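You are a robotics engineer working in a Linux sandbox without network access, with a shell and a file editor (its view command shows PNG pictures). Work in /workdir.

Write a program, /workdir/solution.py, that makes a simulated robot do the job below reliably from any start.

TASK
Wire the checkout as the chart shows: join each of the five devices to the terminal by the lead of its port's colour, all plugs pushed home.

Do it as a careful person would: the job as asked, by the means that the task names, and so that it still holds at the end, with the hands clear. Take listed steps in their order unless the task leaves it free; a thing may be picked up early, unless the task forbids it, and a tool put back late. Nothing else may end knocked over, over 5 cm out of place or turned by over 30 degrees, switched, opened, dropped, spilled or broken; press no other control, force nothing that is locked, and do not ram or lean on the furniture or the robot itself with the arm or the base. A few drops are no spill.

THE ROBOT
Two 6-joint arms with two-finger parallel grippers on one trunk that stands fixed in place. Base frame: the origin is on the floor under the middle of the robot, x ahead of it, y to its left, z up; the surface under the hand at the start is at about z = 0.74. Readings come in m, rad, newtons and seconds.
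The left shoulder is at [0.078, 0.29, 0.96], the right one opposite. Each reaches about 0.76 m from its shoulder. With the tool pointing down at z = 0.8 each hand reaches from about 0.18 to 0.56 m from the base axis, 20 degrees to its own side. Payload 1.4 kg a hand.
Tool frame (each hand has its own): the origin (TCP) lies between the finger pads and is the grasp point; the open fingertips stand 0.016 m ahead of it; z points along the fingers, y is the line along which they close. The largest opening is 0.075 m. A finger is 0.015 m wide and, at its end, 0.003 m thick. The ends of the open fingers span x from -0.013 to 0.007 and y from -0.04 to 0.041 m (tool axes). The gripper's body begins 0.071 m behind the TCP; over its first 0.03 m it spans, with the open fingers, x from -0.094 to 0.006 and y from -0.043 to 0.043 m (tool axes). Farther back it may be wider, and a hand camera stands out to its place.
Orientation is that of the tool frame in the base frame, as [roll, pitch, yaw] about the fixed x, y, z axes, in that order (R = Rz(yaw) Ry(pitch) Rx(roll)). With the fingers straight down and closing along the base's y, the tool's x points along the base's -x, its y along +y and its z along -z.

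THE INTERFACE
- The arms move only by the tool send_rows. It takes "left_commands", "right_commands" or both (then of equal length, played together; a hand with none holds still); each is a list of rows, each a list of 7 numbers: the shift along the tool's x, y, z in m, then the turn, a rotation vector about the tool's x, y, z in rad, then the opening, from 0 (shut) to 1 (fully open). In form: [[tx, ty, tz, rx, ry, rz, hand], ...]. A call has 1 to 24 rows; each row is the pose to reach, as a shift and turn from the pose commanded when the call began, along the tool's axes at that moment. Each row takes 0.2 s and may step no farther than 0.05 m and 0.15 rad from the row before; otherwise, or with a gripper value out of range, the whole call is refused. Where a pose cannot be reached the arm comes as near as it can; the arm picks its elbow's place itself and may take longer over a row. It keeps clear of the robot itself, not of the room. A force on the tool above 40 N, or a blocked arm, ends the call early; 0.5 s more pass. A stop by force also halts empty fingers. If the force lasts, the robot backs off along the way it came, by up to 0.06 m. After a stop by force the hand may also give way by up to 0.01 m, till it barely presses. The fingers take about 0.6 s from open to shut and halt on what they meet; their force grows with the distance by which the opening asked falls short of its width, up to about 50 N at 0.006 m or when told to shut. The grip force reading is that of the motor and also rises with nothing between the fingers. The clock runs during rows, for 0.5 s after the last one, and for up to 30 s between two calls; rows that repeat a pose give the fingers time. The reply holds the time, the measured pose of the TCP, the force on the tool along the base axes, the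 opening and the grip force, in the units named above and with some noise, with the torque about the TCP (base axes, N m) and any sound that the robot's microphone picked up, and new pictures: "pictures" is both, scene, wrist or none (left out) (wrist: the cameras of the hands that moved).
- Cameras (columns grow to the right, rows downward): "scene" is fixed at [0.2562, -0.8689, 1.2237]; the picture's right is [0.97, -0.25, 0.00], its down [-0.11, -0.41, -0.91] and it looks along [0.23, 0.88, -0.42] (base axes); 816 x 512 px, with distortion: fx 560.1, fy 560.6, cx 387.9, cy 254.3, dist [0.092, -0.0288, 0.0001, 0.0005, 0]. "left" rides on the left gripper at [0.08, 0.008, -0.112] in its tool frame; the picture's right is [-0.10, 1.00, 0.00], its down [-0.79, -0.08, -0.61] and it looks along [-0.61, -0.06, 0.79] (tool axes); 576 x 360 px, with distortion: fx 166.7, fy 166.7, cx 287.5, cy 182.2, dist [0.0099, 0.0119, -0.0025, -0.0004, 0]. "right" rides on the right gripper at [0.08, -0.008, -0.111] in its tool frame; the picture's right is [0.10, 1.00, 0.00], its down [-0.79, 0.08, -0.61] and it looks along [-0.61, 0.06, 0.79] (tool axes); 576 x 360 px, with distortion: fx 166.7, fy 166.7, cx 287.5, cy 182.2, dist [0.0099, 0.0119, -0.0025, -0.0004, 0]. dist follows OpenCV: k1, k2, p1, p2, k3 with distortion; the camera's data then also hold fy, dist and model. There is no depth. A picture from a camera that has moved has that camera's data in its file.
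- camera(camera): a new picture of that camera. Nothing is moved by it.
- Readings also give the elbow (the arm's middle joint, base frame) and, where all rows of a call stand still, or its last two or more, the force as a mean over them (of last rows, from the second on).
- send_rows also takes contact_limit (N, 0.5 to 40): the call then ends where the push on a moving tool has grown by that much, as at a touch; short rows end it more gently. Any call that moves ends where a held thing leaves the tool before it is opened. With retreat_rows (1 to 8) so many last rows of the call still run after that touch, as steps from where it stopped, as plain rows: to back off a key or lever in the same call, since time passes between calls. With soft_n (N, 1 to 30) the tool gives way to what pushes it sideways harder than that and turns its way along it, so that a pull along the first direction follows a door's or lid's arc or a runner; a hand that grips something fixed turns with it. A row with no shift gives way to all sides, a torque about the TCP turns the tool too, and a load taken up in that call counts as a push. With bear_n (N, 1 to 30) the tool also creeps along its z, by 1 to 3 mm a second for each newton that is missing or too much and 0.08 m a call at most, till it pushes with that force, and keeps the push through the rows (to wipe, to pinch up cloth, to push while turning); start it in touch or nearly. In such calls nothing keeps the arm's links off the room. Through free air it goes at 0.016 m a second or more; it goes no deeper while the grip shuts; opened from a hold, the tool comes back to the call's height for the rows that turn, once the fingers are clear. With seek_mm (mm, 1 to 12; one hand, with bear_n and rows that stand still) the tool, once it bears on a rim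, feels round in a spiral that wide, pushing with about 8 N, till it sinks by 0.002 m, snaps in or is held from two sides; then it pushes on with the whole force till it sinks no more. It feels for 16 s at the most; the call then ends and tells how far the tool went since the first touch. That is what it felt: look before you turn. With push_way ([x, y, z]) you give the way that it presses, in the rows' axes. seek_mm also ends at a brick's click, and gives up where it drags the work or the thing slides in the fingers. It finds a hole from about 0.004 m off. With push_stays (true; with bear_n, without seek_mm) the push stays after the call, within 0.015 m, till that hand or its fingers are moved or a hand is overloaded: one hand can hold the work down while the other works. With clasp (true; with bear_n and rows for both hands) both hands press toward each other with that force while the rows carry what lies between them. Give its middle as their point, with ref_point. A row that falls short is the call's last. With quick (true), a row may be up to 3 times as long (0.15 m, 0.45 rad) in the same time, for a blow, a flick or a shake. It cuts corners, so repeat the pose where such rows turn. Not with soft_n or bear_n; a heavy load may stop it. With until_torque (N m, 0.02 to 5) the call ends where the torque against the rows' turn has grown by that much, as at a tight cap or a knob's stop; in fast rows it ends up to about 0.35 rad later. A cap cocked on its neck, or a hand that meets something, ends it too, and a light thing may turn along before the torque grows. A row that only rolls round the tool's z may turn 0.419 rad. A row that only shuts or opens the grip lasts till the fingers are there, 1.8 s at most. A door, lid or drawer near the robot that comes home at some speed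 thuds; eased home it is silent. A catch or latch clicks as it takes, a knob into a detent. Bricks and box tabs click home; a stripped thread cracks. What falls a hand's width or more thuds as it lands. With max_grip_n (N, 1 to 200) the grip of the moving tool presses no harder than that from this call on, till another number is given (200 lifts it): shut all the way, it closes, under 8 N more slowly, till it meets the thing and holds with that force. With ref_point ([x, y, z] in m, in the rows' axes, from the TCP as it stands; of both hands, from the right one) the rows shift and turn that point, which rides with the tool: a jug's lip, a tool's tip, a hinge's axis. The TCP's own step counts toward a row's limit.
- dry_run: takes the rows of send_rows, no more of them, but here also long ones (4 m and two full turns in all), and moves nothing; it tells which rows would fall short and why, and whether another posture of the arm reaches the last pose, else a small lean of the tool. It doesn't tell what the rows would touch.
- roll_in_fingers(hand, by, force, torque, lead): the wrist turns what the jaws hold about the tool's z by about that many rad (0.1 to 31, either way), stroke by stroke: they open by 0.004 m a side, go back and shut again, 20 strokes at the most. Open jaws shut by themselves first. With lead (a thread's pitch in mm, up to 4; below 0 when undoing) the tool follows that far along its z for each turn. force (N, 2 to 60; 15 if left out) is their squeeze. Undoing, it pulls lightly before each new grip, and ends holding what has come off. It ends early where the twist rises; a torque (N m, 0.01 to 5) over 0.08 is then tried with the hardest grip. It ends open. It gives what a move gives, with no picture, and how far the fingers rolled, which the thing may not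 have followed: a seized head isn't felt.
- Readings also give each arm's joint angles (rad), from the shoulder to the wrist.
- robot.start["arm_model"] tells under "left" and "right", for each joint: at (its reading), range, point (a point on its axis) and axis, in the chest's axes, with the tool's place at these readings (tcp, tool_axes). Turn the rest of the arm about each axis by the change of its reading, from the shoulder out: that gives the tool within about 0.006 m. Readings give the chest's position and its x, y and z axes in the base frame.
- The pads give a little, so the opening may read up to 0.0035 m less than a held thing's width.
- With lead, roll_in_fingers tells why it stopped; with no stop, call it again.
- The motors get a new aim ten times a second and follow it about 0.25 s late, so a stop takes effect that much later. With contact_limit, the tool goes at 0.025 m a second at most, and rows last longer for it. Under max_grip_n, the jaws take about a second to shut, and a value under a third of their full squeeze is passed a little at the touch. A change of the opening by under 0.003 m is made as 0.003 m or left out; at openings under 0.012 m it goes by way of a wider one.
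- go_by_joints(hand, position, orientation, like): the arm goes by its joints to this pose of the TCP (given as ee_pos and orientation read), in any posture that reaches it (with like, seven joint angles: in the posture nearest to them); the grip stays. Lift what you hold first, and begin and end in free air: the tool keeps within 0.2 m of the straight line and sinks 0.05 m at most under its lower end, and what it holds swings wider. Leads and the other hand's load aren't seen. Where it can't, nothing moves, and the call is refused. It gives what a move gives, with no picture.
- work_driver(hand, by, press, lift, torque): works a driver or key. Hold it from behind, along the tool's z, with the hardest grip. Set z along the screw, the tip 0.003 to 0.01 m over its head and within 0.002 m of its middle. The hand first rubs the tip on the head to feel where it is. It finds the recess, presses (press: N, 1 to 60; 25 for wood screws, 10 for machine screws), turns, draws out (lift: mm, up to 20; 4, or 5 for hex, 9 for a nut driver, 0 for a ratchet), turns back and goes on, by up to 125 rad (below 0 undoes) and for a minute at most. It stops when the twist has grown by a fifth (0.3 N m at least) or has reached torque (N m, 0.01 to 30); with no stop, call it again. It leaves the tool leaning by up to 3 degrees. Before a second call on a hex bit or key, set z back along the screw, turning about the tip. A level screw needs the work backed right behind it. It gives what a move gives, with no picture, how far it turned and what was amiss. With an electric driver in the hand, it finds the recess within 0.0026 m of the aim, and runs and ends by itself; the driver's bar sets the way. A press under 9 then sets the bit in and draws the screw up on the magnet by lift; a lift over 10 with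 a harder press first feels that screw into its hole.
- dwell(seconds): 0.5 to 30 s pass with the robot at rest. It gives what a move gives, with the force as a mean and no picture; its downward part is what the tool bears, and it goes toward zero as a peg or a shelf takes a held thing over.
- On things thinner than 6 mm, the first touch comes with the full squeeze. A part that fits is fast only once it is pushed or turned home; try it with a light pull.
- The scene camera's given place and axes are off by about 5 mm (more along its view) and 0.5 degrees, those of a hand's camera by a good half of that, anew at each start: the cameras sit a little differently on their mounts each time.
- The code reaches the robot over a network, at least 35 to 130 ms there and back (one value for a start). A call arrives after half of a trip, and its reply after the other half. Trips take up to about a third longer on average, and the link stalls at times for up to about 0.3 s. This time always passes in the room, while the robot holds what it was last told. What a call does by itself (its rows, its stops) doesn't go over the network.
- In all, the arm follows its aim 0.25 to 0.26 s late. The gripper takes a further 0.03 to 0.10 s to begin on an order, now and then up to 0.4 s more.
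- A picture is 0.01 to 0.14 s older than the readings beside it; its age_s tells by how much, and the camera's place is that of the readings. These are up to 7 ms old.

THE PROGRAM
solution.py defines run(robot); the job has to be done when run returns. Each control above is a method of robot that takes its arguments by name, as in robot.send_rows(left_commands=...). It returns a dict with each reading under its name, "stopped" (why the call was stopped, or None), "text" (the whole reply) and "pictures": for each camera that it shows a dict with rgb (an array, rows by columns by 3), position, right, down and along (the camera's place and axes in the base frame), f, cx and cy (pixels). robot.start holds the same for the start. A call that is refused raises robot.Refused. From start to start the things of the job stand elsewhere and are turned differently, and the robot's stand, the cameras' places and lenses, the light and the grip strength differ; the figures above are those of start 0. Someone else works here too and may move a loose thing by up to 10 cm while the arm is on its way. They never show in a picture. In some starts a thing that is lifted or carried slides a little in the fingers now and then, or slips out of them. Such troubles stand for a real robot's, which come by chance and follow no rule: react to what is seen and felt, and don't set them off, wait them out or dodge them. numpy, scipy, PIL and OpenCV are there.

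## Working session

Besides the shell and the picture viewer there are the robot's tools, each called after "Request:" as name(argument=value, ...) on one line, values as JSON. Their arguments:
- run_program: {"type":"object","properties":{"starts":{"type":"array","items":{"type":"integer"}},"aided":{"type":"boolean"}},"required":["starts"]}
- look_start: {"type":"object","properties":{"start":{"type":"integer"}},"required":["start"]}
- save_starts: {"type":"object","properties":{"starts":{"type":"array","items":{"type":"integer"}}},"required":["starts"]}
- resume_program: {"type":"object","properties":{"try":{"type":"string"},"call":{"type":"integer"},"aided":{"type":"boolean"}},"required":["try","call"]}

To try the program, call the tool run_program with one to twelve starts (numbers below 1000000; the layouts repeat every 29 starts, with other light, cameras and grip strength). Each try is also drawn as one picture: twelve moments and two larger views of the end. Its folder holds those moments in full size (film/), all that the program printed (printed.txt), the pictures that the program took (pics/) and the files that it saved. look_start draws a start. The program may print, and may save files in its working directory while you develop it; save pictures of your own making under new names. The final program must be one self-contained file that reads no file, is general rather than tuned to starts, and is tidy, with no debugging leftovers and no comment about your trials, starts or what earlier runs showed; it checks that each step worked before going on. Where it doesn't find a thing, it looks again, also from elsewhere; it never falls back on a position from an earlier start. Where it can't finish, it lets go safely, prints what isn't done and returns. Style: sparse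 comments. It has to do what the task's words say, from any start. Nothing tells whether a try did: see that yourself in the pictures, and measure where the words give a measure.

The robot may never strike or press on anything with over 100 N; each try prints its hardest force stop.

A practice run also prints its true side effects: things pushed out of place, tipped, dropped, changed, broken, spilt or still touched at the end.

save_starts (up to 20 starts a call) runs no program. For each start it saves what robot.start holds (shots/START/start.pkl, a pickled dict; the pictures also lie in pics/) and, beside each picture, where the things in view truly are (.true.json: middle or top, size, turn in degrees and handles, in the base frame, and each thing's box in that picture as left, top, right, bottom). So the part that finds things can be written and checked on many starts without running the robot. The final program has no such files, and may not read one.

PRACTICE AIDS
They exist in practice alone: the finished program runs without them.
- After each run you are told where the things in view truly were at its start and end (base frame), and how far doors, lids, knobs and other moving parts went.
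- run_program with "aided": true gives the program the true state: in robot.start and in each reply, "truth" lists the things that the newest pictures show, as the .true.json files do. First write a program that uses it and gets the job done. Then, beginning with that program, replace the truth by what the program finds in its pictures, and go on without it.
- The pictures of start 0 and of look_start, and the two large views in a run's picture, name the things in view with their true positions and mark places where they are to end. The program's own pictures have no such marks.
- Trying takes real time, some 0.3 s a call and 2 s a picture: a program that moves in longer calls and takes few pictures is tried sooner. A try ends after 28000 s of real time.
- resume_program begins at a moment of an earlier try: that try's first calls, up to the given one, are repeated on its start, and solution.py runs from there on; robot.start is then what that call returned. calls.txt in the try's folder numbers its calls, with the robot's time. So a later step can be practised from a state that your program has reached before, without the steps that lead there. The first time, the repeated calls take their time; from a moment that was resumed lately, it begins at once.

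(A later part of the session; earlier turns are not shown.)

```bash
cd /workdir; cat src/c_plug.py
```

```text
class Plug:
    """A plug's body: its middle, and axes that point to the tip, to its left and up."""

    def __init__(self, colour, middle, axes, score=0.0):
        self.colour, self.middle, self.axes, self.score = colour, middle, axes, score

    @property
    def yaw(self):
        return np.arctan2(self.axes[1, 0], self.axes[0, 0])

    @property
    def tip(self):
        return self.middle + self.axes[:, 0] * (BODY[0] + PIN[self.colour])


def box_corners(half):
    return np.array([[x, y, z] for x in (-1, 1) for y in (-1, 1) for z in (-1, 1)]) * half


def plug_shape(yaw, lean):
    """A lying plug as it shows on a millimetre map of the counter, for a line of sight with that lean."""
    shape = np.zeros((71, 71), np.uint8)
    boot = np.vstack([box_corners([0, half, half]) - [x, 0, 0] for x, half in ((0.015, 0.0042), (0.025, 0.0028))])
    for part in (box_corners(BODY), boot, box_corners([0.005, 0.0018, 0.0018]) - [0.029, 0, 0]):
        part = part @ turn(yaw * UP).T
        flat = (part[:, :2] + part[:, 2:] * lean) * 1000 + 35
        cv2.fillConvexPoly(shape, cv2.convexHull(np.int32(flat * 16)), 255, cv2.LINE_AA, 4)
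    return cv2.GaussianBlur(shape.astype(np.float32), (0, 0), 1.2)


def colour_mask(view, colour):
    """From 0 to 1: how surely each pixel belongs to a lead of that colour."""
    rgb = cv2.GaussianBlur(view.rgb, (0, 0), 0.6)
    return np.clip(tint(rgb, colour) / (rgb.max(2) + 25) / FULL_TINT[colour], 0, 1).astype(np.float32)


def find_plugs(view, row, colour):
    """The plugs of a colour that lie on the counter in a view, best first."""
    level = TABLE + BODY[2]
    x, y = np.meshgrid(*(np.arange(-340, 341) * 0.001 + centre for centre in view.eye[:2]))
    ground = np.dstack([x, y, np.full(x.shape, level)])
    chart = view.sample(ground, colour_mask(view, colour))
    room = ndimage.gaussian_filter(ndimage.distance_transform_edt(chart > 0.5), 2)
    seated = [row.seat(port).middle for port in row.of_colour(colour) if port.filled]
    plugs = []
    for i, j in np.argwhere((room == ndimage.maximum_filter(room, 21)) & (room > 5) & (room < 18)):
        point = ground[i, j]
        lean = (point - view.eye)[:2] / (view.eye[2] - level)
        if min(i, j, 680 - i, 680 - j) < 48 or np.linalg.norm(lean) > 1.6 or not view.sees(point):
            continue
        if row.spot(point)[1] < 0.004 or any(
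                np.linalg.norm(view.on_level(view.project(at), level)[0] - point) < 0.012 for at in seated):
            continue
        window = chart[i - 47:i + 48, j - 47:j + 48]
        score, (dj, di), yaw = max(
            (*cv2.minMaxLoc(cv2.matchTemplate(window, plug_shape(yaw, lean), cv2.TM_CCOEFF_NORMED))[1::2], yaw)
            for yaw in np.arange(-np.pi, np.pi, np.pi / 18))
        plug = Plug(colour, ground[i + di - 12, j + dj - 12], turn(yaw * UP), score)
        if score > 0.6:
            plug = fit_plug([view], plug, LYING)
            if plug.score > 0.55 and view.sees(plug.middle + box_corners(BODY) @ plug.axes.T).all():
                plug.score *= score
                plugs.append(plug)
    plugs.sort(key=lambda plug: -plug.score)
    return [plug for i, plug in enumerate(plugs)
            if all(np.linalg.norm(plug.middle - other.middle) > 0.015 for other in plugs[:i])]


def outline_misses(view, plug, strength, reach):
    """Points of the body's outline, their outward directions in the picture, and where the edge is found."""
    corners = plug.middle + box_corners(BODY - ROUNDING) @ plug.axes.T
    pixels = view.project(corners)
    hull = cv2.convexHull(pixels.astype(np.float32), returnPoints=False)[:, 0]
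    points, normals = [], []
    for a, b in zip(hull, np.roll(hull, -1)):
        edge = pixels[b] - pixels[a]
        count = int(np.linalg.norm(edge) / 1.5)
        for share in (np.arange(count) + 0.5) / max(count, 1):
            points.append(corners[a] + share * (corners[b] - corners[a]))
            normals.append(np.array([edge[1], -edge[0]]) / np.linalg.norm(edge))
    points, normals = np.array(points), np.array(normals)
    slope = (view.project(points[:, None] + 1e-5 * np.eye(3)) - view.project(points)[:, None]) / 1e-5
    slope = np.einsum("nij,nj->ni", slope, normals)
    steps = np.arange(-reach - 1.5, reach + 1.6, 0.25)
    offsets = ROUNDING * np.linalg.norm(slope, axis=1)[:, None] + steps
    at = (view.project(points)[:, None] + offsets[..., None] * normals[:, None]).astype(np.float32)
    fall = -ndimage.gaussian_filter1d(cv2.remap(strength, at[..., 0], at[..., 1], cv2.INTER_CUBIC), 2.5, order=1)
    top = fall[:, 6:-6].argmax(1) + 6
    before, height, after = (fall[np.arange(len(top)), top + k] for k in (-1, 0, 1))
    miss = steps[top] + 0.125 * (before - after) / np.minimum(before - 2 * height + after, -1e-6)
    sharp = np.clip(height / max(np.percentile(height, 70), 1e-3), 0, 1) * (height >= np.maximum(before, after))
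    return points, slope, miss, sharp * (sharp > 0.3)


def fit_plug(views, plug, spread):
    """Fit the body's outline. Spread says how far it may shift and turn in its own axes; the score is the share met."""
    strengths = [cv2.GaussianBlur(tint(view.rgb, plug.colour), (0, 0), 0.6) for view in views]
    fitted, change = plug, np.zeros(6)
    for reach in (4, 3, 2, 1.5, 1.5):
        points, slope, miss, sharp = (np.concatenate(part) for part in zip(
            *(outline_misses(view, fitted, strength, reach) for view, strength in zip(views, strengths))))
        J = np.c_[slope @ plug.axes, np.cross(points - fitted.middle, slope) @ plug.axes]
        step = np.zeros(6)
        for _ in range(3):
            weight = (sharp / 0.5) ** 2 / (1 + ((miss - J @ step) / (0.3 * reach)) ** 2)
            step = np.linalg.solve((J.T * weight) @ J + np.diag(spread ** -2), J.T @ (weight * miss) - change / spread ** 2)
        change += step
        fitted = Plug(plug.colour, plug.middle + plug.axes @ change[:3], plug.axes @ turn(change[3:]),
                      np.mean((sharp > 0) & (np.abs(miss - J @ step) < 0.8)))
    return fitted


def refit_plug(view, plug, tight):
    """Fit a plug that is probably where it is expected, but may have tipped or slid."""
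    close = fit_plug([view], plug, tight)
    shifts = [(0, 0)] + [(x, z) for x in (-0.005, 0.005) for z in (-0.003, 0.003) if close.score < 0.5]
    far = max((fit_plug([view], Plug(plug.colour, plug.middle + plug.axes @ [x, 0, z], plug.axes), ASKEW)
               for x, z in shifts), key=lambda fitted: fitted.score)
    tipped = np.linalg.norm(turn_between(close.axes, far.axes)) > 0.06
    return far if far.score > close.score + 0.1 - 0.1 * tipped else close


class Counter:
    """What was last seen in front of the row: the loose plugs, and a map of the leads and the free room."""

    def __init__(self, row):
        self.row = row
        self.plugs = {colour: [] for colour in COLOURS}
        places = np.arange(row.places.min() - 0.25, row.places.max() + 0.25, CELL)
        self.spots = np.dstack(np.meshgrid(places, np.arange(0, 0.33, CELL)))
        self.owner = np.full(self.spots.shape[:2], "", object)

    def missing(self, colour):
        return len(self.row.free(colour)) - len(self.plugs[colour])

    def update(self, view):
        reach = 1.3 * (view.eye[2] - TABLE)
        points = self.row.point(self.spots[..., :1], self.spots[..., 1:], TABLE + 0.003)
        seen = view.sees(points) & (np.linalg.norm((points - view.eye)[..., :2], axis=-1) < reach)
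        rgb = view.sample(points, cv2.GaussianBlur(view.rgb, (0, 0), 1.0)) / COUNTER_RGB
        bare = (rgb.mean(-1) > 0.45) & (rgb[..., 1] > 0.87 * rgb.max(-1)) & (rgb.min(-1) > 0.85 * rgb.max(-1))
        self.owner[seen] = np.where(bare, "free", "other")[seen]
        for colour in COLOURS:
            self.owner[seen & (view.sample(points, colour_mask(view, colour)) > 0.4)] = colour
            found = find_plugs(view, self.row, colour)
            old = [plug for plug in self.plugs[colour]
                   if all(np.linalg.norm(plug.middle - new.middle) > 0.02 for new in found)
                   and (np.linalg.norm((plug.middle - view.eye)[:2]) > 0.75 * reach
                        or not view.sees(plug.middle + 1.5 * box_corners(BODY)).all())]
            self.plugs[colour] = (found + old)[:len(self.row.free(colour))]

    def room(self, colour):
        """For each cell, how far it is from anything but bare counter and the lead of that colour."""
        own = ndimage.binary_dilation(self.owner == colour, iterations=2)
        return CELL * ndimage.distance_transform_edt(own | (self.owner == "free"))

    def cover(self, colour, spots):
        """Below 1 where the lead of that colour will lie once it is wired."""
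        first, last = map(self.row.place, self.row.of_colour(colour))
        size = [(last - first) / 2 + 0.045, 0.18 - 0.2 * (last - first)]
        return np.linalg.norm((spots - [(first + last) / 2, 0]) / size, 3, axis=-1)
```

```bash
cd /workdir; cat src/d_job.py
```

```text
class Grip:
    """A way to take a plug by its sides: the arm, the fingers' tilt, and whether the hand faces the cable."""

    def __init__(self, arm, tilt, flip=0.0):
        self.arm, self.tilt, self.flip = arm, tilt, flip
        self.inserts = tilt >= TILT and not flip

    def pose(self, middle, yaw, lift=0.0):
        R = hand_axes(yaw + self.flip, self.tilt)
        return middle - 0.016 * R[:, 2] + (lift - 0.003) * UP, R


class Hold:
    """A plug in a hand, kept in the frame of that hand's camera."""

    def __init__(self, view, plug):
        self.arm, self.colour, self.width = view.arm, plug.colour, view.opening
        self.take(view, plug)

    def take(self, view, plug):
        self.middle, self.axes = (plug.middle - view.eye) @ view.R, view.R.T @ plug.axes

    def plug(self):
        eye, R = self.arm.camera(self.arm.angles())
        return Plug(self.colour, eye + R @ self.middle, R @ self.axes)

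    def pose_for(self, middle, yaw):
        """The hand's pose that holds the plug level at a point."""
        plug = self.plug()
        p, R = self.arm.pose()
        swing = turn(yaw * UP) @ plug.axes.T
        return middle + swing @ (p - plug.middle), swing @ R


class Hands:
    """Looking, taking, carrying and plugging in."""

    def __init__(self, robot):
        self.arms = [Arm(robot, "left"), Arm(robot, "right")]
        self.row = Row(self.arms)
        self.active = None

    def travel(self, arm, p, R, height=0.85):
        """Move an empty hand over the leads to a pose, with the other one out of the way."""
        if arm is not self.active:
            self.stow(self.arms[arm is self.arms[0]])
            self.active = arm
        start, axes = arm.pose()
        swing = np.linalg.norm(turn_between(axes, R))
        if np.linalg.norm((p - start)[:2]) > 0.015 or swing > 0.3:
            if start[2] < height - 0.01:
                arm.move(np.r_[start[:2], height], axes)
            if swing > 2:
                between = np.r_[(start + p)[:2] / 2, max(height, start[2])]
                arm.move(between, hand_axes(np.arctan2(*(between - arm.shoulder)[1::-1]), 0.2))
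            if p[2] < height - 0.01:
                arm.move(np.r_[p[:2], height], R)
        arm.move(p, R)

    def stow(self, arm):
        start, axes = arm.pose()
        rest = np.array([0.33, 0.36 * arm.side, 0.97])
        if np.linalg.norm(start - rest) > 0.03:
            if start[2] < 0.86:
                arm.move(np.r_[start[:2], 0.88], axes)
            arm.move(rest, hand_axes(0.0, 0.35))

    def look(self, arm, rough=False):
        view = arm.picture()
        view.loose = 3.0 if arm.push.any() else 1.0
        view.good = self.row.register(view, rough)
        note("look", view)  #D
        return view

    def best_arm(self, p, R):
        return max(self.arms, key=lambda arm: min(arm.ease(p, R), 0.15) + 0.01 * (arm is self.active))

    def reachable(self, arm, place, depth, z, yaw, tilt):
        """The pose in front of the row, or the nearest one along the row that the arm can take."""
        R = hand_axes(self.row.yaw + yaw, tilt)
        for shift in sorted(np.arange(-0.3, 0.31, 0.03), key=abs):
            p = self.row.point(place + shift, depth, z)
            if arm.ease(p, R) > 0.05:
                return p, R
        return None

    def look_down(self, place, depth, z=0.88):
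        """A picture of the counter round a spot, from as nearly above it as an arm can get."""
        row = self.row
        for tilt, back in ((0.0, 0.0), (0.0, -0.05), (0.25, 0.0), (0.25, 0.06)):
            p, R = row.point(place, depth + back - 0.01, z), hand_axes(row.yaw, tilt)
            arm = self.best_arm(p, R)
            if arm.ease(p, R) > 0.03:
                break
        pose = self.reachable(arm, place, depth + back - 0.01, z, 0.0, tilt)
        if not pose:
            raise Trouble("a part of the counter is out of sight")
        arm.grip = 0.0
        self.travel(arm, *pose)
        return self.look(arm)

    def find_row(self):
        for radius, z in ((0.32, 0.88), (0.37, 0.87), (0.29, 0.84)):
            for arm, yaw in zip(self.arms * 2, (0.0, 0.0, 0.75, -0.75)):
                arm.grip = 0.0
                p = (radius + 0.07 * abs(yaw)) * heading(yaw + 0.2 * arm.side * (yaw == 0)) + z * UP
                self.travel(arm, p, hand_axes(yaw, 0.5))
                view = arm.picture()
                if self.row.begin(view):
                    return view
        raise Trouble("the ports were not found")

    def survey(self):
        """Find the ten ports, and let both arms learn their errors from them."""
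        row = self.row
        first = self.find_row()
        place = row.spot(first.tcp)[0]
        stands = [(0.0, 0.17, 0.85, 0.0, 0.55), (0.05, 0.14, 0.83, 0.3, 0.6), (0.12, 0.12, 0.86, -0.3, 0.4)]
        for arm in sorted(self.arms, key=lambda arm: arm is not first.arm):
            arm.grip = 0.0
            for shift, depth, z, yaw, tilt in stands:
                pose = self.reachable(arm, place + shift * arm.side, depth, z, yaw * arm.side, tilt)
                if pose:
                    self.travel(arm, *pose, height=z)
                    view = self.look(arm, rough=True)
                    if view.good:
                        row.discover(view)
        for lap in range(4):
            places = np.linspace(row.places.min() - 0.03, row.places.max() + 0.03, 5 + lap % 2)
            for i, place in enumerate(places if self.active.side < 0 else places[::-1]):
                yaw, tilt = 0.25 * (-1) ** (i + lap), 0.5 + 0.12 * (i % 2)
                arm = self.best_arm(row.point(place, 0.09, 0.82), hand_axes(row.yaw + yaw, tilt))
                pose = self.reachable(arm, place, 0.09, 0.82, yaw, tilt)
                if pose:
                    self.travel(arm, *pose, height=0.82)
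                    row.discover(self.look(arm, rough=True))
            for view in row.views:
                row.discover(view)
                row.measure(view, 0.004)
            complete = row.prune()
            row.adjust(3)
            if complete:
                return
        raise Trouble("not all ports were found")

    def fits(self, grip, middle, yaw, margin=0.0):
        """Whether a grip can be taken on a plug at that place, clear of the devices and the plugs in them."""
        row, arm = self.row, grip.arm
        p, R = grip.pose(middle, yaw)
        fingers = np.array([[x, y * side, z] for side in (-1, 1) for x, y, z in FINGER])
        parts = p + np.vstack([fingers, arm.mount[0] + box_corners(0.018)]) @ R.T
        place, depth = row.spot(parts).T
        beside = (place < row.places.min() - 0.07) | (place > row.places.max() + 0.08)
        if np.any((depth < 0.001) & (parts[:, 2] < DEVICE_TOP) & ~beside):
            return False
        for port in row.ports:
            if port.filled and np.any((np.abs(place - row.place(port)) < 0.011) & (depth < 0.04) & (parts[:, 2] < 0.79)):
                return False
        return min(arm.ease(p + lift * UP, R) for lift in (0.0, 0.06)) > margin

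    def grips(self, middle, yaw, margin=0.0):
        """The ways to take a plug at that place, those with which it can be plugged in first."""
        arms = sorted(self.arms, key=lambda arm: -arm.ease(*Grip(arm, TILT).pose(middle, yaw)))
        ways = (Grip(arm, tilt, flip) for flip in (0.0, np.pi) for tilt in (TILT, 0.72, 0.3, 0.0) for arm in arms)
        return (grip for grip in ways if self.fits(grip, middle, yaw, margin))

    def serves(self, grip, port):
        pose = grip.pose(self.row.seat(port).middle, self.row.yaw)
        return grip.inserts and grip.arm.ease(*pose) > 0

    def hover(self, grip, plug):
        """Look at a loose plug from close above it. Gives the plug as it lies now."""
        arm = grip.arm
        arm.grip = OPEN / 0.075
        p, R = grip.pose(plug.middle, plug.yaw, 0.07)
        self.travel(arm, p, R, height=p[2] if arm.pose()[0][2] < 0.84 else 0.85)
        near = [new for new in find_plugs(self.look(arm), self.row, plug.colour)
                if np.linalg.norm(new.middle - plug.middle) < 0.025]
        if not near:
            raise Trouble(f"the {plug.colour} plug is not where it was seen")
        return near[0]

    def grasp(self, grip, plug, lift=0.0):
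        arm, colour = grip.arm, plug.colour
        p, R = grip.pose(plug.middle, plug.yaw, 0.024)
        arm.move(p, R)
        arm.settle(p, R, 0.003)
        view = self.look(arm)
        plug = fit_plug([view], plug, LYING * [0.2, 0.5, 1, 1, 1, 0.3])
        note("low", plug)  #D
        if plug.score < 0.4:
            raise Trouble(f"the {colour} plug is not where it was seen")
        if crowded(view, plug):
            lift = 0.004
        p, R = grip.pose(plug.middle, plug.yaw, lift)
        arm.move(p + 0.005 * UP, R, 0.01)
        arm.shift(p, R)
        if np.linalg.norm(arm.pose()[0] - p) > 0.002:
            arm.shift(p, R, 0.8)
        arm.set_grip(0.0)
        view = self.look(arm)
        note("shut", arm, p, lift)  #D
        if not 0.0162 < arm.opening < 0.0188:
            raise Trouble(f"the {colour} plug was not gripped squarely")
        across = view.tool[:, 1]
        middle = plug.middle + across * ((view.tcp - plug.middle) @ across)
        plug = Plug(colour, middle, turn((np.arctan2(-across[0], across[1]) - grip.flip) * UP))
        hold = Hold(view, plug)
        note("hold", hold, refit_plug(view, plug, GRIPPED))  #D
        hold.take(view, refit_plug(view, plug, GRIPPED))
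        return hold

    def check(self, hold):
        """Measure the held plug anew: it may have slid in the fingers."""
        view = self.look(hold.arm)
        plug = refit_plug(view, hold.plug(), CARRIED)
        note("check", hold, plug)  #D
        if abs(view.opening - hold.width) > 0.002 or plug.score < 0.35:
            raise Trouble(f"the {hold.colour} plug slipped in the fingers")
        hold.take(view, plug)

    def carry(self, hold, grip, place, depth, yaw):
        """Bring the held plug over the others to above a spot. A loose lead is towed well out from the ports."""
        row, plug = self.row, hold.plug()
        start, now = row.spot(plug.middle)
        stops = [(start, max(now, 0.045), plug.yaw)]
        if len(row.free(hold.colour)) == 2 and abs(place - start) > 0.15:
            for lane in np.arange(0.18, 0.1, -0.02):
                lanes = [(start + (place - start) * share, lane, yaw) for share in (0.2, 0.9)]
                if all(self.fits(grip, row.point(s, d, CARRY_Z), yaw) for s, d, _ in lanes):
                    stops += lanes
                    break
        for s, d, angle in stops + [(place, depth, yaw)]:
            hold.arm.move(*hold.pose_for(row.point(s, d, CARRY_Z), angle), 0.02)

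    def lay(self, hold, grip, place, depth, yaw):
        self.carry(hold, grip, place, depth, yaw)
        for gap in (0.008, 0.001):
            hold.arm.move(*hold.pose_for(self.row.point(place, depth, TABLE + BODY[2] + gap), yaw), 0.012)

    def insert(self, hold, grip, port):
        row = self.row
        for attempt, aim in enumerate(AIMS):
            self.carry(hold, grip, row.place(port), 0.03 + BODY[0] + PIN[port.colour], row.yaw)
            self.check(hold)
            self.approach(hold, port, aim)
            if self.press(hold, port, aim, 21 + 4 * (attempt > 0)):
                return
            hold.arm.move(*self.toward(hold, port, np.r_[-0.02, aim]), 0.01)
        raise Trouble(f"the {hold.colour} plug did not go in")

    def offset(self, hold, port):
        """The plug's tip from the port's middle: inward, along the row and up."""
        return (hold.plug().tip - self.row.middle(port)) @ turn(self.row.yaw * UP)

    def toward(self, hold, port, offset):
        seat = self.row.seat(port)
        return hold.pose_for(seat.middle + seat.axes @ (offset - [PIN[port.colour], 0, 0]), seat.yaw)

    def approach(self, hold, port, aim):
        """Come up to the port in small forward steps, which keep the joints' friction on one side."""
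        arm = hold.arm
        arm.move(*self.toward(hold, port, np.r_[-0.028, aim + [0, 0.001]]), 0.015)
        for gap in (0.022, 0.016, 0.011, 0.007):
            arm.shift(*self.toward(hold, port, np.r_[-gap, aim]), 0.8)
            note("step", self, hold, port)  #D
        self.look(arm)
        note("step", self, hold, port)  #D
        for _ in range(8):
            offset = self.offset(hold, port)
            if np.abs(offset[1:] - aim).max() < 0.0005 and offset[0] > -0.003:
                break
            arm.shift(*self.toward(hold, port, np.r_[min(offset[0] + 0.002, -0.002), aim]), 0.7)
            note("step", self, hold, port)  #D

    def lean(self, hold, port, aim, ahead, force):
        """Move the tip on by a step, and add the joint lag that makes a force along the plug."""
        arm = hold.arm
        q = arm.angles()
        offset = np.r_[self.offset(hold, port)[0] + ahead / 0.6, aim + [0, FLEX * force]]
        target = arm.solve(*self.toward(hold, port, offset), q)[0]
        push = arm.jacobian(q, hold.plug().tip)[:3].T @ self.row.inward * force / STIFFNESS
        command, arm.push = arm.command + 0.6 * (target - q) + push - arm.push, push
        reply = arm.send([command], quick=True)
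        note("lean", self, hold, port, force, reply)  #D
        return reply

    def press(self, hold, port, aim, hardest):
        """Feel whether the plug is in the port's mouth, then push it home. Tells whether it snapped in."""
        arm = hold.arm
        force, last, snapped = 0.0, -1.0, False
        for _ in range(14):
            depth = self.offset(hold, port)[0]
            free = depth < -0.001 or depth < 0.001 and depth - last > 0.0004
            force, last = force + 1.5 * (not free), depth
            if self.lean(hold, port, aim, 0.0015 * free, force)["stopped"] or force >= 6:
                break
        self.look(arm)
        note("step", self, hold, port)  #D
        if self.offset(hold, port)[0] > 0.0018:
            for force in (9, 12, 15, hardest):
                reply = self.lean(hold, port, aim, 0, force)
                snapped = "snap" in reply["text"] or "click" in reply["text"]
                if snapped or reply["stopped"]:
                    break
        push, arm.push = arm.push, np.zeros(6)
        if push.any():
            arm.play_out([arm.command - push])
        self.look(arm)
        note("step", self, hold, port)  #D
        port.filled = snapped or self.offset(hold, port)[0] > PIN[port.colour] - 0.001
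        return port.filled

    def let_go(self, arm):
        arm.set_grip(0.027)
        p, R = arm.pose()
        arm.move(p + 0.03 * UP, R, 0.01)
        arm.move(p + 0.07 * UP, R)


def crowded(view, plug):
    """Whether a cable lies where the fingers are to come down."""
    x, y = np.meshgrid(np.linspace(-0.012, 0.008, 11), np.outer([-1, 1], np.linspace(0.014, 0.02, 4)))
    points = plug.middle + np.dstack([x, y, np.full(x.shape, -0.004)]) @ plug.axes.T
    return max(view.sample(points, colour_mask(view, colour)).max() for colour in COLOURS) > 0.6
```

```bash
cd /workdir; cat src/e_plan.py; cat src/z_dev.py; cat dev/mk.sh; cat dev/m.py
```

```text
class Job(Hands):
    """Decides what to take next, and where to put it."""

    def __init__(self, robot):
        super().__init__(robot)
        self.counter = None
        self.failures = dict.fromkeys(COLOURS, 0)
        self.shifted = dict.fromkeys(COLOURS, 0)

    def scan(self, place, depth):
        self.counter.update(self.look_down(place, depth))
        note("plugs", self)  #D

    def search(self, colour, near=None):
        """Look, from ever farther off, until all loose plugs of a colour are known."""
        row, counter = self.row, self.counter
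        if near is None:
            cells = counter.spots[counter.owner == colour]
            near = np.median(cells, 0) if len(cells) else np.array([row.places.mean(), 0.12])
        near = np.array([near[0], np.clip(near[1], 0.08, 0.19)])
        shifts = [(0, 0), (0.08, -0.04), (-0.08, -0.04), (0.05, 0.07), (-0.05, 0.07)]
        shifts += [(side * far, 0) for far in (0.18, 0.32, 0.46, 0.6) for side in (1, -1)]
        for i, (place, depth) in enumerate(near + shifts):
            if not counter.missing(colour) or i == 5 and counter.plugs[colour]:
                break
            if row.places.min() - 0.17 < place < row.places.max() + 0.17:
                self.scan(place, min(depth, 0.2))

    def order(self):
        """The leads still to be wired: one that is begun, then those with the shortest way."""
        row = self.row

        def rank(colour):
            ports = np.mean([row.place(port) for port in row.of_colour(colour)])
            way = [abs(np.mean([row.spot(plug.middle)[0] for plug in self.counter.plugs[colour]] or [9]) - ports)]
            return self.failures[colour] // 3, len(row.free(colour)), way[0] - 0.3 * abs(np.diff(
                [row.place(port) for port in row.of_colour(colour)])[0])

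        return sorted((colour for colour in COLOURS if row.free(colour) and self.failures[colour] < 12), key=rank)

    def handle(self, grip, plug, action):
        """Take a plug and do something with it. Tells whether it lay as it was thought to."""
        row, arm, known = self.row, grip.arm, self.counter.plugs[plug.colour]
        known.remove(plug)
        seen = self.hover(grip, plug)
        if np.linalg.norm(seen.middle - plug.middle) > 0.015 or abs(wrap(seen.yaw - plug.yaw)) > 0.3:
            known.append(seen)
            return
        known.clear()
        hold = None
        try:
            hold = self.grasp(grip, seen, 0.004 * (self.failures[plug.colour] % 2))
            action(hold)
        except Trouble:
            if hold and abs(arm.opening - hold.width) < 0.003:
                self.give_up(hold, grip)
            raise
        finally:
            place, depth = row.spot(arm.pose()[0])
            self.let_go(arm)
        self.search(plug.colour, (place + 0.07 * np.sign(row.spot(seen.middle)[0] - place), max(depth, 0.13)))

    def give_up(self, hold, grip):
        """Draw a plug back from the row and lay it down."""
        plug = hold.plug()
        if self.row.spot(plug.tip)[1] < 0.015:
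            p, R = hold.arm.pose()
            hold.arm.move(p - 0.025 * self.row.inward, R, 0.01)
        place, depth = self.row.spot(plug.middle)
        spot = self.find_spot(plug, grip, lambda spots: 0.0)
        self.lay(hold, grip, *(spot or (place, max(depth, 0.09), plug.yaw)))

    def find_spot(self, plug, grip, dislike, port=None):
        """The cheapest spot to lay a plug on with this grip; with a port, one from which it can be plugged in."""
        row, counter = self.row, self.counter
        spots, room = counter.spots[::4, ::4], counter.room(plug.colour)[::4, ::4]
        cost = np.linalg.norm(spots - row.spot(plug.middle), axis=-1) + dislike(spots)
        cost += 8 * np.maximum(0.032 - room, 0) + 3 * np.maximum(spots[..., 1] - 0.17, 0) + 9 * (spots[..., 1] < 0.07)
        for other in row.of_colour(plug.colour):
            if other.filled:
                cost += 5 * np.maximum(np.linalg.norm(spots - [row.place(other), 0], axis=-1) - 0.19, 0)
        for other in counter.plugs[plug.colour]:
            if other is not plug:
                cost += 5 * np.maximum(0.06 - np.linalg.norm(spots - row.spot(other.middle), axis=-1), 0)
        options = sorted((cost[i, j] + 0.06 * abs(angle), *spots[i, j], row.yaw + angle)
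                         for i, j in np.argwhere(cost < 0.8) for angle in (0.0, 0.5, -0.5, 1.0, -1.0)
                         if abs(wrap(row.yaw + angle - plug.yaw)) < 2)
        takers = [Grip(arm, tilt) for arm in self.arms for tilt in (TILT, 0.72)]
        takers = [taker for taker in takers if port is None or self.serves(taker, port)]
        for _, place, depth, yaw in options:
            middle = row.point(place, depth, TABLE + BODY[2])
            if self.fits(grip, middle, yaw, 0.03) and any(self.fits(taker, middle, yaw, 0.1) for taker in takers):
                return place, depth, yaw
        return None

    def shift(self, plug, dislike, port=None):
        """Lay a plug elsewhere."""
        self.shifted[plug.colour] += 1
        for grip in self.grips(plug.middle, plug.yaw):
            spot = self.find_spot(plug, grip, dislike, port)
            if spot:
                note("shift", self, plug, grip, spot)  #D
                return self.handle(grip, plug, lambda hold: self.lay(hold, grip, *spot))
        raise Trouble(f"the {plug.colour} plug cannot be moved")

    def clear_way(self, colour, order):
        """Move one plug from where this lead is going to lie. Tells whether there was one."""
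        row, counter = self.row, self.counter
        blockers = [plug for other in order if other != colour and self.shifted[other] < 5
                    for plug in counter.plugs[other] if counter.cover(colour, row.spot(plug.middle)) < 1]
        if not blockers:
            return False
        plug = max(blockers, key=lambda plug: row.spot(plug.middle)[1])
        earlier = order[1:order.index(plug.colour)]
        self.shift(plug, lambda spots: 9.0 * (counter.cover(colour, spots) < 1.17)
                   + 0.08 * np.any([counter.cover(other, spots) < 1.17 for other in earlier], 0))
        return True

    def wire(self, colour):
        """Plug in one plug of a lead, or bring it within reach of the arm that can."""
        row = self.row
        plugs = sorted(self.counter.plugs[colour], key=lambda plug: row.spot(plug.middle)[0])
        ports = row.free(colour)
        if not plugs:
            raise Trouble(f"no {colour} plug was found")
        pairs = list(zip(plugs * 2, ports))
        leftward = np.mean([row.place(port) - row.spot(plug.middle)[0] for plug, port in pairs]) > 0
        if leftward != (self.failures[colour] % 4 > 1):
            pairs.reverse()
        for plug, port in pairs:
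            grips = list(self.grips(plug.middle, plug.yaw))
            for grip in grips:
                if self.serves(grip, port) and abs(wrap(plug.yaw - row.yaw)) < 2:
                    note("wire", self, plug, grip, port)  #D
                    return self.handle(grip, plug, lambda hold: self.insert(hold, grip, port))
            if grips and self.shifted[colour] < 12:
                return self.shift(plug, lambda spots: 0.5 * np.abs(spots[..., 0] - row.place(port)), port)
        raise Trouble(f"the {colour} plug is out of reach")

    def inspect(self):
        """Look at all plugged ports from above, and push home a plug that stands out."""
        row = self.row
        ports = sorted((port for port in row.ports if port.filled), key=row.place, reverse=self.active.side > 0)
        view = None
        for port in ports:
            seat = row.seat(port)
            if view is None or abs((view.eye - seat.middle) @ row.along) > 0.06:
                view = self.look_down(row.place(port) + 0.04 * np.sign(row.place(ports[-1]) - row.place(port)), 0.02, 0.86)
            plug = max((fit_plug([view], Plug(port.colour, seat.middle - out * row.inward, seat.axes), SEATED)
                        for out in (0.0, 0.005)), key=lambda plug: plug.score)
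            note("seat", self, port, plug)  #D

    def work(self):
        row = self.row
        self.survey()
        self.counter = Counter(row)
        places = np.linspace(row.places.min() - 0.05, row.places.max() + 0.05, 5)
        for place in places if self.active.side < 0 else places[::-1]:
            self.scan(place, 0.15)
        for _ in range(70):
            order = self.order()
            if not order:
                break
            try:
                self.search(order[0])
                if not self.clear_way(order[0], order):
                    self.wire(order[0])
            except Trouble as trouble:
                note("TROUBLE", trouble)  #D
                self.failures[order[0]] += 1
        self.inspect()
        for arm in self.arms:
            self.stow(arm)




import pickle, time, traceback
np.set_printoptions(precision=4, suppress=True, linewidth=170)
LOG = []
class Rec:
    def __init__(s, robot):
        s.robot = robot; s.start = robot.start; LOG.append(robot.start); s.n = 0; s.last = robot.start; s.truth = robot.start.get('truth', [])
    def send_rows(s, **k):
        r = s.robot.send_rows(**k); s.n += 1; r['call'] = s.n; r['args'] = k; LOG.append(r); s.last = r
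        if r.get('truth') and r.get('pictures'): s.truth = r['truth']
        if r['stopped']: print(s.n, '  STOPPED', r['stopped'][:70])
        if 'heard' in r['text']: print(s.n, '  ', heard(r))
        return r
    def camera(s, **k):
        s.n += 1; r = s.robot.camera(**k); LOG.append(dict(call=s.n)); return r
def mm(x): return np.round(np.array(x) * 1000, 1)
def heard(r): return [l for l in r['text'].split('\n') if 'heard' in l]
def note(tag, *a):
    n = REC.n
    if tag == 'look':
        v = a[0]; v.call = n; v.reply = {k: x for k, x in REC.last.items() if k != 'pictures'}; v.command = v.arm.command; v.push = v.arm.push
        print(n, 'look', v.arm.name, len(v.marks), mm(v.slack))
    elif tag == 'plugs':
        j = a[0]; print(n, 'plugs', ' '.join(c[0] + ':' + ','.join('(%.0f %.0f %.0f)' % (*j.row.spot(p.middle) * 1000, np.degrees(wrap(p.yaw - j.row.yaw))) for p in ps) for c, ps in j.counter.plugs.items()))
    elif tag == 'low': print(n, 'low', a[0].middle, round(np.degrees(a[0].yaw), 1), round(a[0].score, 2))
    elif tag == 'shut': print(n, 'shut', mm(a[0].pose()[0] - a[1]), a[0].opening, 'lift', a[2])
    elif tag in ('shift', 'wire'):
        j, p, g, t = a; print(n, '====', tag, p.colour, mm(j.row.spot(p.middle)), round(np.degrees(wrap(p.yaw - j.row.yaw))), g.arm.name, g.tilt, round(g.flip), '->', (mm(t[:2]), round(np.degrees(t[2] - j.row.yaw))) if tag == 'shift' else mm(j.row.place(t)), 't', REC.last['t'])
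    elif tag == 'seat':
        j, port, p = a; s = j.row.seat(port); print(n, 'seat', port.colour, mm(j.row.place(port)), mm((p.middle - s.middle) @ s.axes), round(p.score, 2))
    elif tag in ('hold', 'check'):
        h, p = a; o = h.plug(); P, R = h.arm.pose()
        print(n, tag, 'moved', mm((p.middle - o.middle) @ o.axes), np.degrees(o.axes.T @ turn_between(o.axes, p.axes)).round(1), 'tip', mm((p.tip - o.tip) @ o.axes), 'score %.2f' % p.score, 'from tcp', mm((p.middle - P) @ p.axes), 'pitch %.1f' % np.degrees(p.axes[2, 0]))
    elif tag in ('step', 'lean'):
        j, h, port = a[:3]; e = np.degrees(turn_between(turn(j.row.yaw * UP), h.plug().axes)).round(1)
        print(n, ' ', tag, mm(j.offset(h, port)), e, *(('F', a[3], round(-h.arm.force @ j.row.inward, 1)) if tag == 'lean' else ()))
    else: print(n, tag, *a)
def save(job):
    for a in job.arms: a.robot = None
    for v in job.row.views: v.rgb = np.clip(v.rgb * 0.7 + 0.5, 0, 255).astype(np.uint8)
    def plain(o): return {k: x for k, x in o.__dict__.items() if k not in ('arm', 'marks', 'robot')}
    for r in LOG[1:]:
        for k, p in r.get('pictures', {}).items(): p['rgb'] = None
    pickle.dump(dict(log=LOG, arms=[plain(a) for a in job.arms], row=(job.row.yaw, job.row.distance, job.row.places), ports=[plain(p) for p in job.row.ports],
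        views=[dict(plain(v), side=v.arm.name, marks=[(job.row.ports.index(m[0]), *m[1:]) for m in v.marks]) for v in job.row.views]), open('log.pkl', 'wb'))
def run(robot):
    global REC
    REC = Rec(robot); job = Job(REC)
    try: main(job)
    except Exception: traceback.print_exc(); print(traceback.format_exc())
    print('cpu', time.process_time(), 'FILLED', sum(p.filled for p in job.row.ports), job.failures); save(job)
#!/bin/bash
cd /workdir; cat src/[a-e]_*.py src/z_dev.py $1 > solution.py; python3 -m py_compile solution.py
def main(job): job.work()
```

View /workdir/start0/pics/000_scene.png

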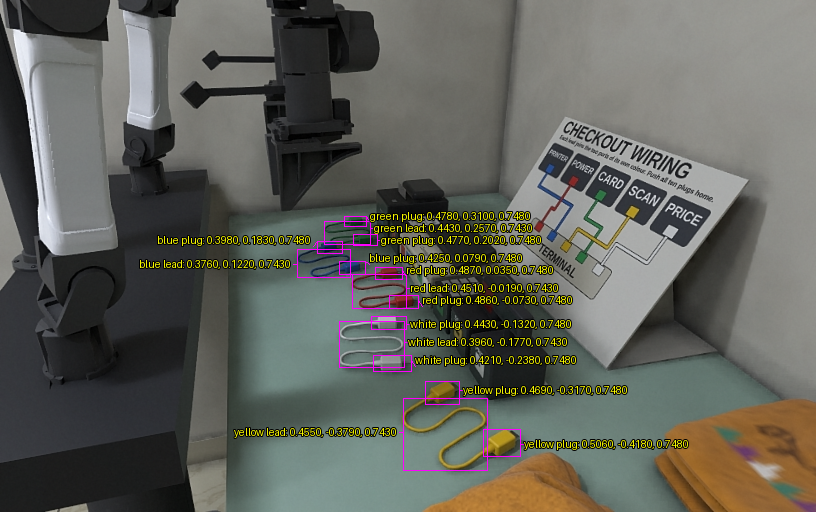

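```bash
cd /workdir; cat dev/x2.py; echo ------; cat dev/x3.py; echo -----; cat dev/off.py; ls runs runs/018_start0 | head -60
```

```text
def run(robot):
    st=robot.start
    st.setdefault('pictures',{})['left']=dict(position=np.zeros(3),right=[1,0,0],down=[0,1,0],along=[0,0,1])
    a=Arm(robot,'left'); a.grip=0
    np.set_printoptions(precision=3,suppress=True,linewidth=200)
    a.send([a.command]*2)
    P0,R0=a.chain(a.q)[:2]; tip=P0+[0.038,0,-0.008]
    per=a.jacobian(a.q,tip)[:3].T@[1,0,0]/STIFFNESS; print(per)
    def rep(tag,r,t0):
        P,R=a.chain(a.q)[:2]; C,B=a.chain(a.command)[:2]
        print(' ',tag,'dt %.2f'%(r['t']-t0),((P-P0)*1000).round(1),np.degrees(turn_between(R0,R)).round(1),a.force,'lag %.3f %.3f'%(np.linalg.norm(C-P),np.linalg.norm(turn_between(R,B))),(a.command-a.q).round(3),[l[:60] for l in r['text'].split('\n') if not l.startswith(('t:','left','right','chest','stops so'))])
    def ramp(name,dF,rows,mode,top=27):
        print('==',name)
        r=a.send([a.command]*2); base=a.command.copy(); F=0
        while F<top:
            B=a.chain(a.command)[1]; t0=r['t']
            r=a.send([base+per*(F+dF*(i+1)/rows) for i in range(rows)],**mode(B,F+dF)); F+=dF
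            if F>8 or r['stopped']: rep(F,r,t0)
            if r['stopped']: break
        else:
            a.play_out([base])
        a.send([a.command]*2)
    none=lambda B,F:{}
    ramp('1.5',1.5,1,none)
    ramp('0.75',0.75,1,none)
    ramp('3',3,1,none)
    ramp('4rows 1.5',1.5,4,none)
    ramp('24rows',24,24,none,24)
    ramp('8rows 4',4,8,none,24)
    ramp('contact',1.5,1,lambda B,F:dict(contact_limit=40))
    ramp('quick',1.5,1,lambda B,F:dict(quick=True))
    ramp('torque',1.5,1,lambda B,F:dict(until_torque=5))
    ramp('bear',1.5,1,lambda B,F:dict(bear_n=float(F),push_way=[float(x) for x in B.T@[1,0,0]]))
    print([t for t in a.send([a.command],pictures='both')['truth'] if t['name']=='blue plug'])
------
import time
def run(robot):
    np.set_printoptions(precision=2,suppress=True,linewidth=200)
    rng=np.random.default_rng(1)
    F0=np.array([4,11,11,10,7,8])*1e-3
    res={}
    for name,ys in (('left',(0.22,0.04)),('right',(-0.06,-0.28))):
        a=Arm(robot,name); a.grip=0
        R=hand_axes(0,0.6); off=R.T@np.array([0.036,0,-0.010])
        def tip():
            p,B=a.pose(); return p+B@off,B
        edge={1:F0.copy(),-1:-F0.copy()}
        def delta(goal,soft):
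            q=a.angles(); t,B=tip(); J=a.jacobian(q,t); W=np.r_[[1.0]*3,[soft]*3]
            A=J*W[:,None]; return np.linalg.solve(A.T@A+np.diag([1e-4,1e-4,1e-4,1e-3,1e-3,1e-3])*(soft<0.1),A.T@(W*np.r_[goal-t,turn_between(B,R)]))
        def integ(goal,gain=0.75,soft=1.0,rows=1):
            dq=gain*delta(goal,soft); c=a.command; a.send([c+dq*(i+1)/rows for i in range(rows)])
        def comp(goal,soft=1.0,rows=1,alpha=0.5):
            dq=delta(goal,soft); s=np.sign(dq)*(np.abs(dq)>0.0007)
            c0=a.command; c=np.where(s>0,a.q+dq+edge[1],np.where(s<0,a.q+dq+edge[-1],c0))
            a.send([c-dq*(s!=0)*(1-(i+1)/rows) for i in range(rows)])
            for d in (1,-1): edge[d]+=alpha*(s==d)*(a.command-a.q-edge[d])
        modes={'int2':(0.0025,lambda g:integ(g)),'int2soft':(0.0025,lambda g:integ(g,soft=0.03)),'comp2':(0.0025,lambda g:comp(g)),'comp2soft':(0.0025,lambda g:comp(g,0.03)),
               'int4':(0.0045,lambda g:integ(g,0.9)),'comp4':(0.0045,lambda g:comp(g)),'comp4r3':(0.0045,lambda g:comp(g,rows=3)),'comp4soft':(0.0045,lambda g:comp(g,0.03))}
        for y in ys:
            for rep in range(2):
                for m,(step,f) in modes.items():
                    G=np.array([0.50,y,0.90])+rng.normal(0,0.002,3)
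                    a.move(G+[-0.03,0,0.026]-R@off,R); a.move(G+[-0.028,0,0.001]-R@off,R,0.015)
                    tr=[]
                    for i in range(22):
                        o=tip()[0]-G; tr.append(o*1000)
                        if o[0]>0.003: break
                        f(G+[o[0]+(0.005 if o[0]<-0.012 else step),0,0])
                    tr=np.array(tr); near=tr[tr[:,0]>-1.5]
                    res.setdefault(m,[]).append(near[:,1:])
                    print(name,y,m,len(tr),' '.join('(%.1f %.1f %.1f)'%tuple(o) for o in tr[-5:]),np.degrees(turn_between(R,tip()[1])))
        print(edge[1]*1000,edge[-1]*1000)
        a.move(np.array([0.33,0.36*a.side,0.97]),hand_axes(0,0.35))
    for m,x in res.items():
        x=np.vstack(x); print(m,'mean',x.mean(0),'rms',np.sqrt((x**2).mean(0)))
-----
import sys,pickle,time,glob
for f in ('a_arm','b_view','c_plug','d_job','e_plan'): exec(open(f'src/{f}.py').read())
np.set_printoptions(precision=4,suppress=True,linewidth=170)
class Rb:
    def __init__(s,st): s.start=st
def resid(row):
    o={0.0:[],LABEL:[]}
    for v in row.views:
        for i,h,px,sp in v.marks: o[h].append(px-v.project(row.middle(i)+h*UP))
    return {k:(len(x),np.median(np.abs(x),0)*1.48,np.std(x,0)) for k,x in o.items() if x}
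def replay(d):
    L=pickle.load(open(d+'/log.pkl','rb')); rb=Rb(L[0])
    A=[Arm(rb,'left'),Arm(rb,'right')]; row=Row(A); n={'left':0,'right':0}
    for r in L[2:]:
        for a in A: a.read(r)
        for a in A:
            if a.name in r.get('pictures',{}):
                v=View(a,r['pictures'][a.name]); v.reply=r
                if not row.ports: row.begin(v); continue
                n[a.name]+=1
                if row.register(v,n[a.name]<5) and n[a.name]<12: row.discover(v)
    print(row.prune(),resid(row)); row.adjust(); row.truth=L[0].get('truth')
    return row

def load(d):
    D=pickle.load(open(d+'/log.pkl','rb')); rb=Rb(D['log'][0]); A=[Arm(rb,'left'),Arm(rb,'right')]
    for a,x in zip(A,D['arms']): a.__dict__.update(x)
    row=Row(A); row.yaw,row.distance,row.places=D['row']
    for x in D['ports']: p=Port(''); p.__dict__.update(x); row.ports.append(p)
    for x in D['views']:
        v=View.__new__(View); v.__dict__.update(x); v.arm=A[x['side']=='right']; v.rgb=v.rgb.astype(np.float32)/(0.7 if v.rgb.dtype==np.uint8 else 1); v.marks=[(row.ports[m[0]],*m[1:]) for m in x['marks']]; row.views.append(v)
    row.log=D['log']; row.by={getattr(v,'call',0):v for v in row.views}
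    return row
def top(v,row,s0=-0.5,s1=0.45,d1=0.33,z=TABLE+0.008,cell=0.001):
    s,d=np.meshgrid(np.arange(s1,s0,-cell),np.arange(-0.04,d1,cell))
    P=row.point(s[...,None],d[...,None],z); im=v.sample(P)*np.where(v.sees(P),1,0.4)[...,None]
    return np.clip(im[...,::-1]*1.2,0,255).astype(np.uint8).copy(), (lambda p:(int((s1-row.spot(p)[0])/cell),int((row.spot(p)[1]+0.04)/cell)))
runs:
002_start1
004_start0
005_start0
005_start4
006_start0
007_start0
008_start0
008_start5
009_start0
010_start0
011_start0
012_start0
013_start0
014_start0
015_start0
016_start25
017_start0
018_start0
019_start0
020_start0
020_start4

runs/018_start0:
calls.txt
film
film.png
log.pkl
pics
printed.txt
solution.py
```

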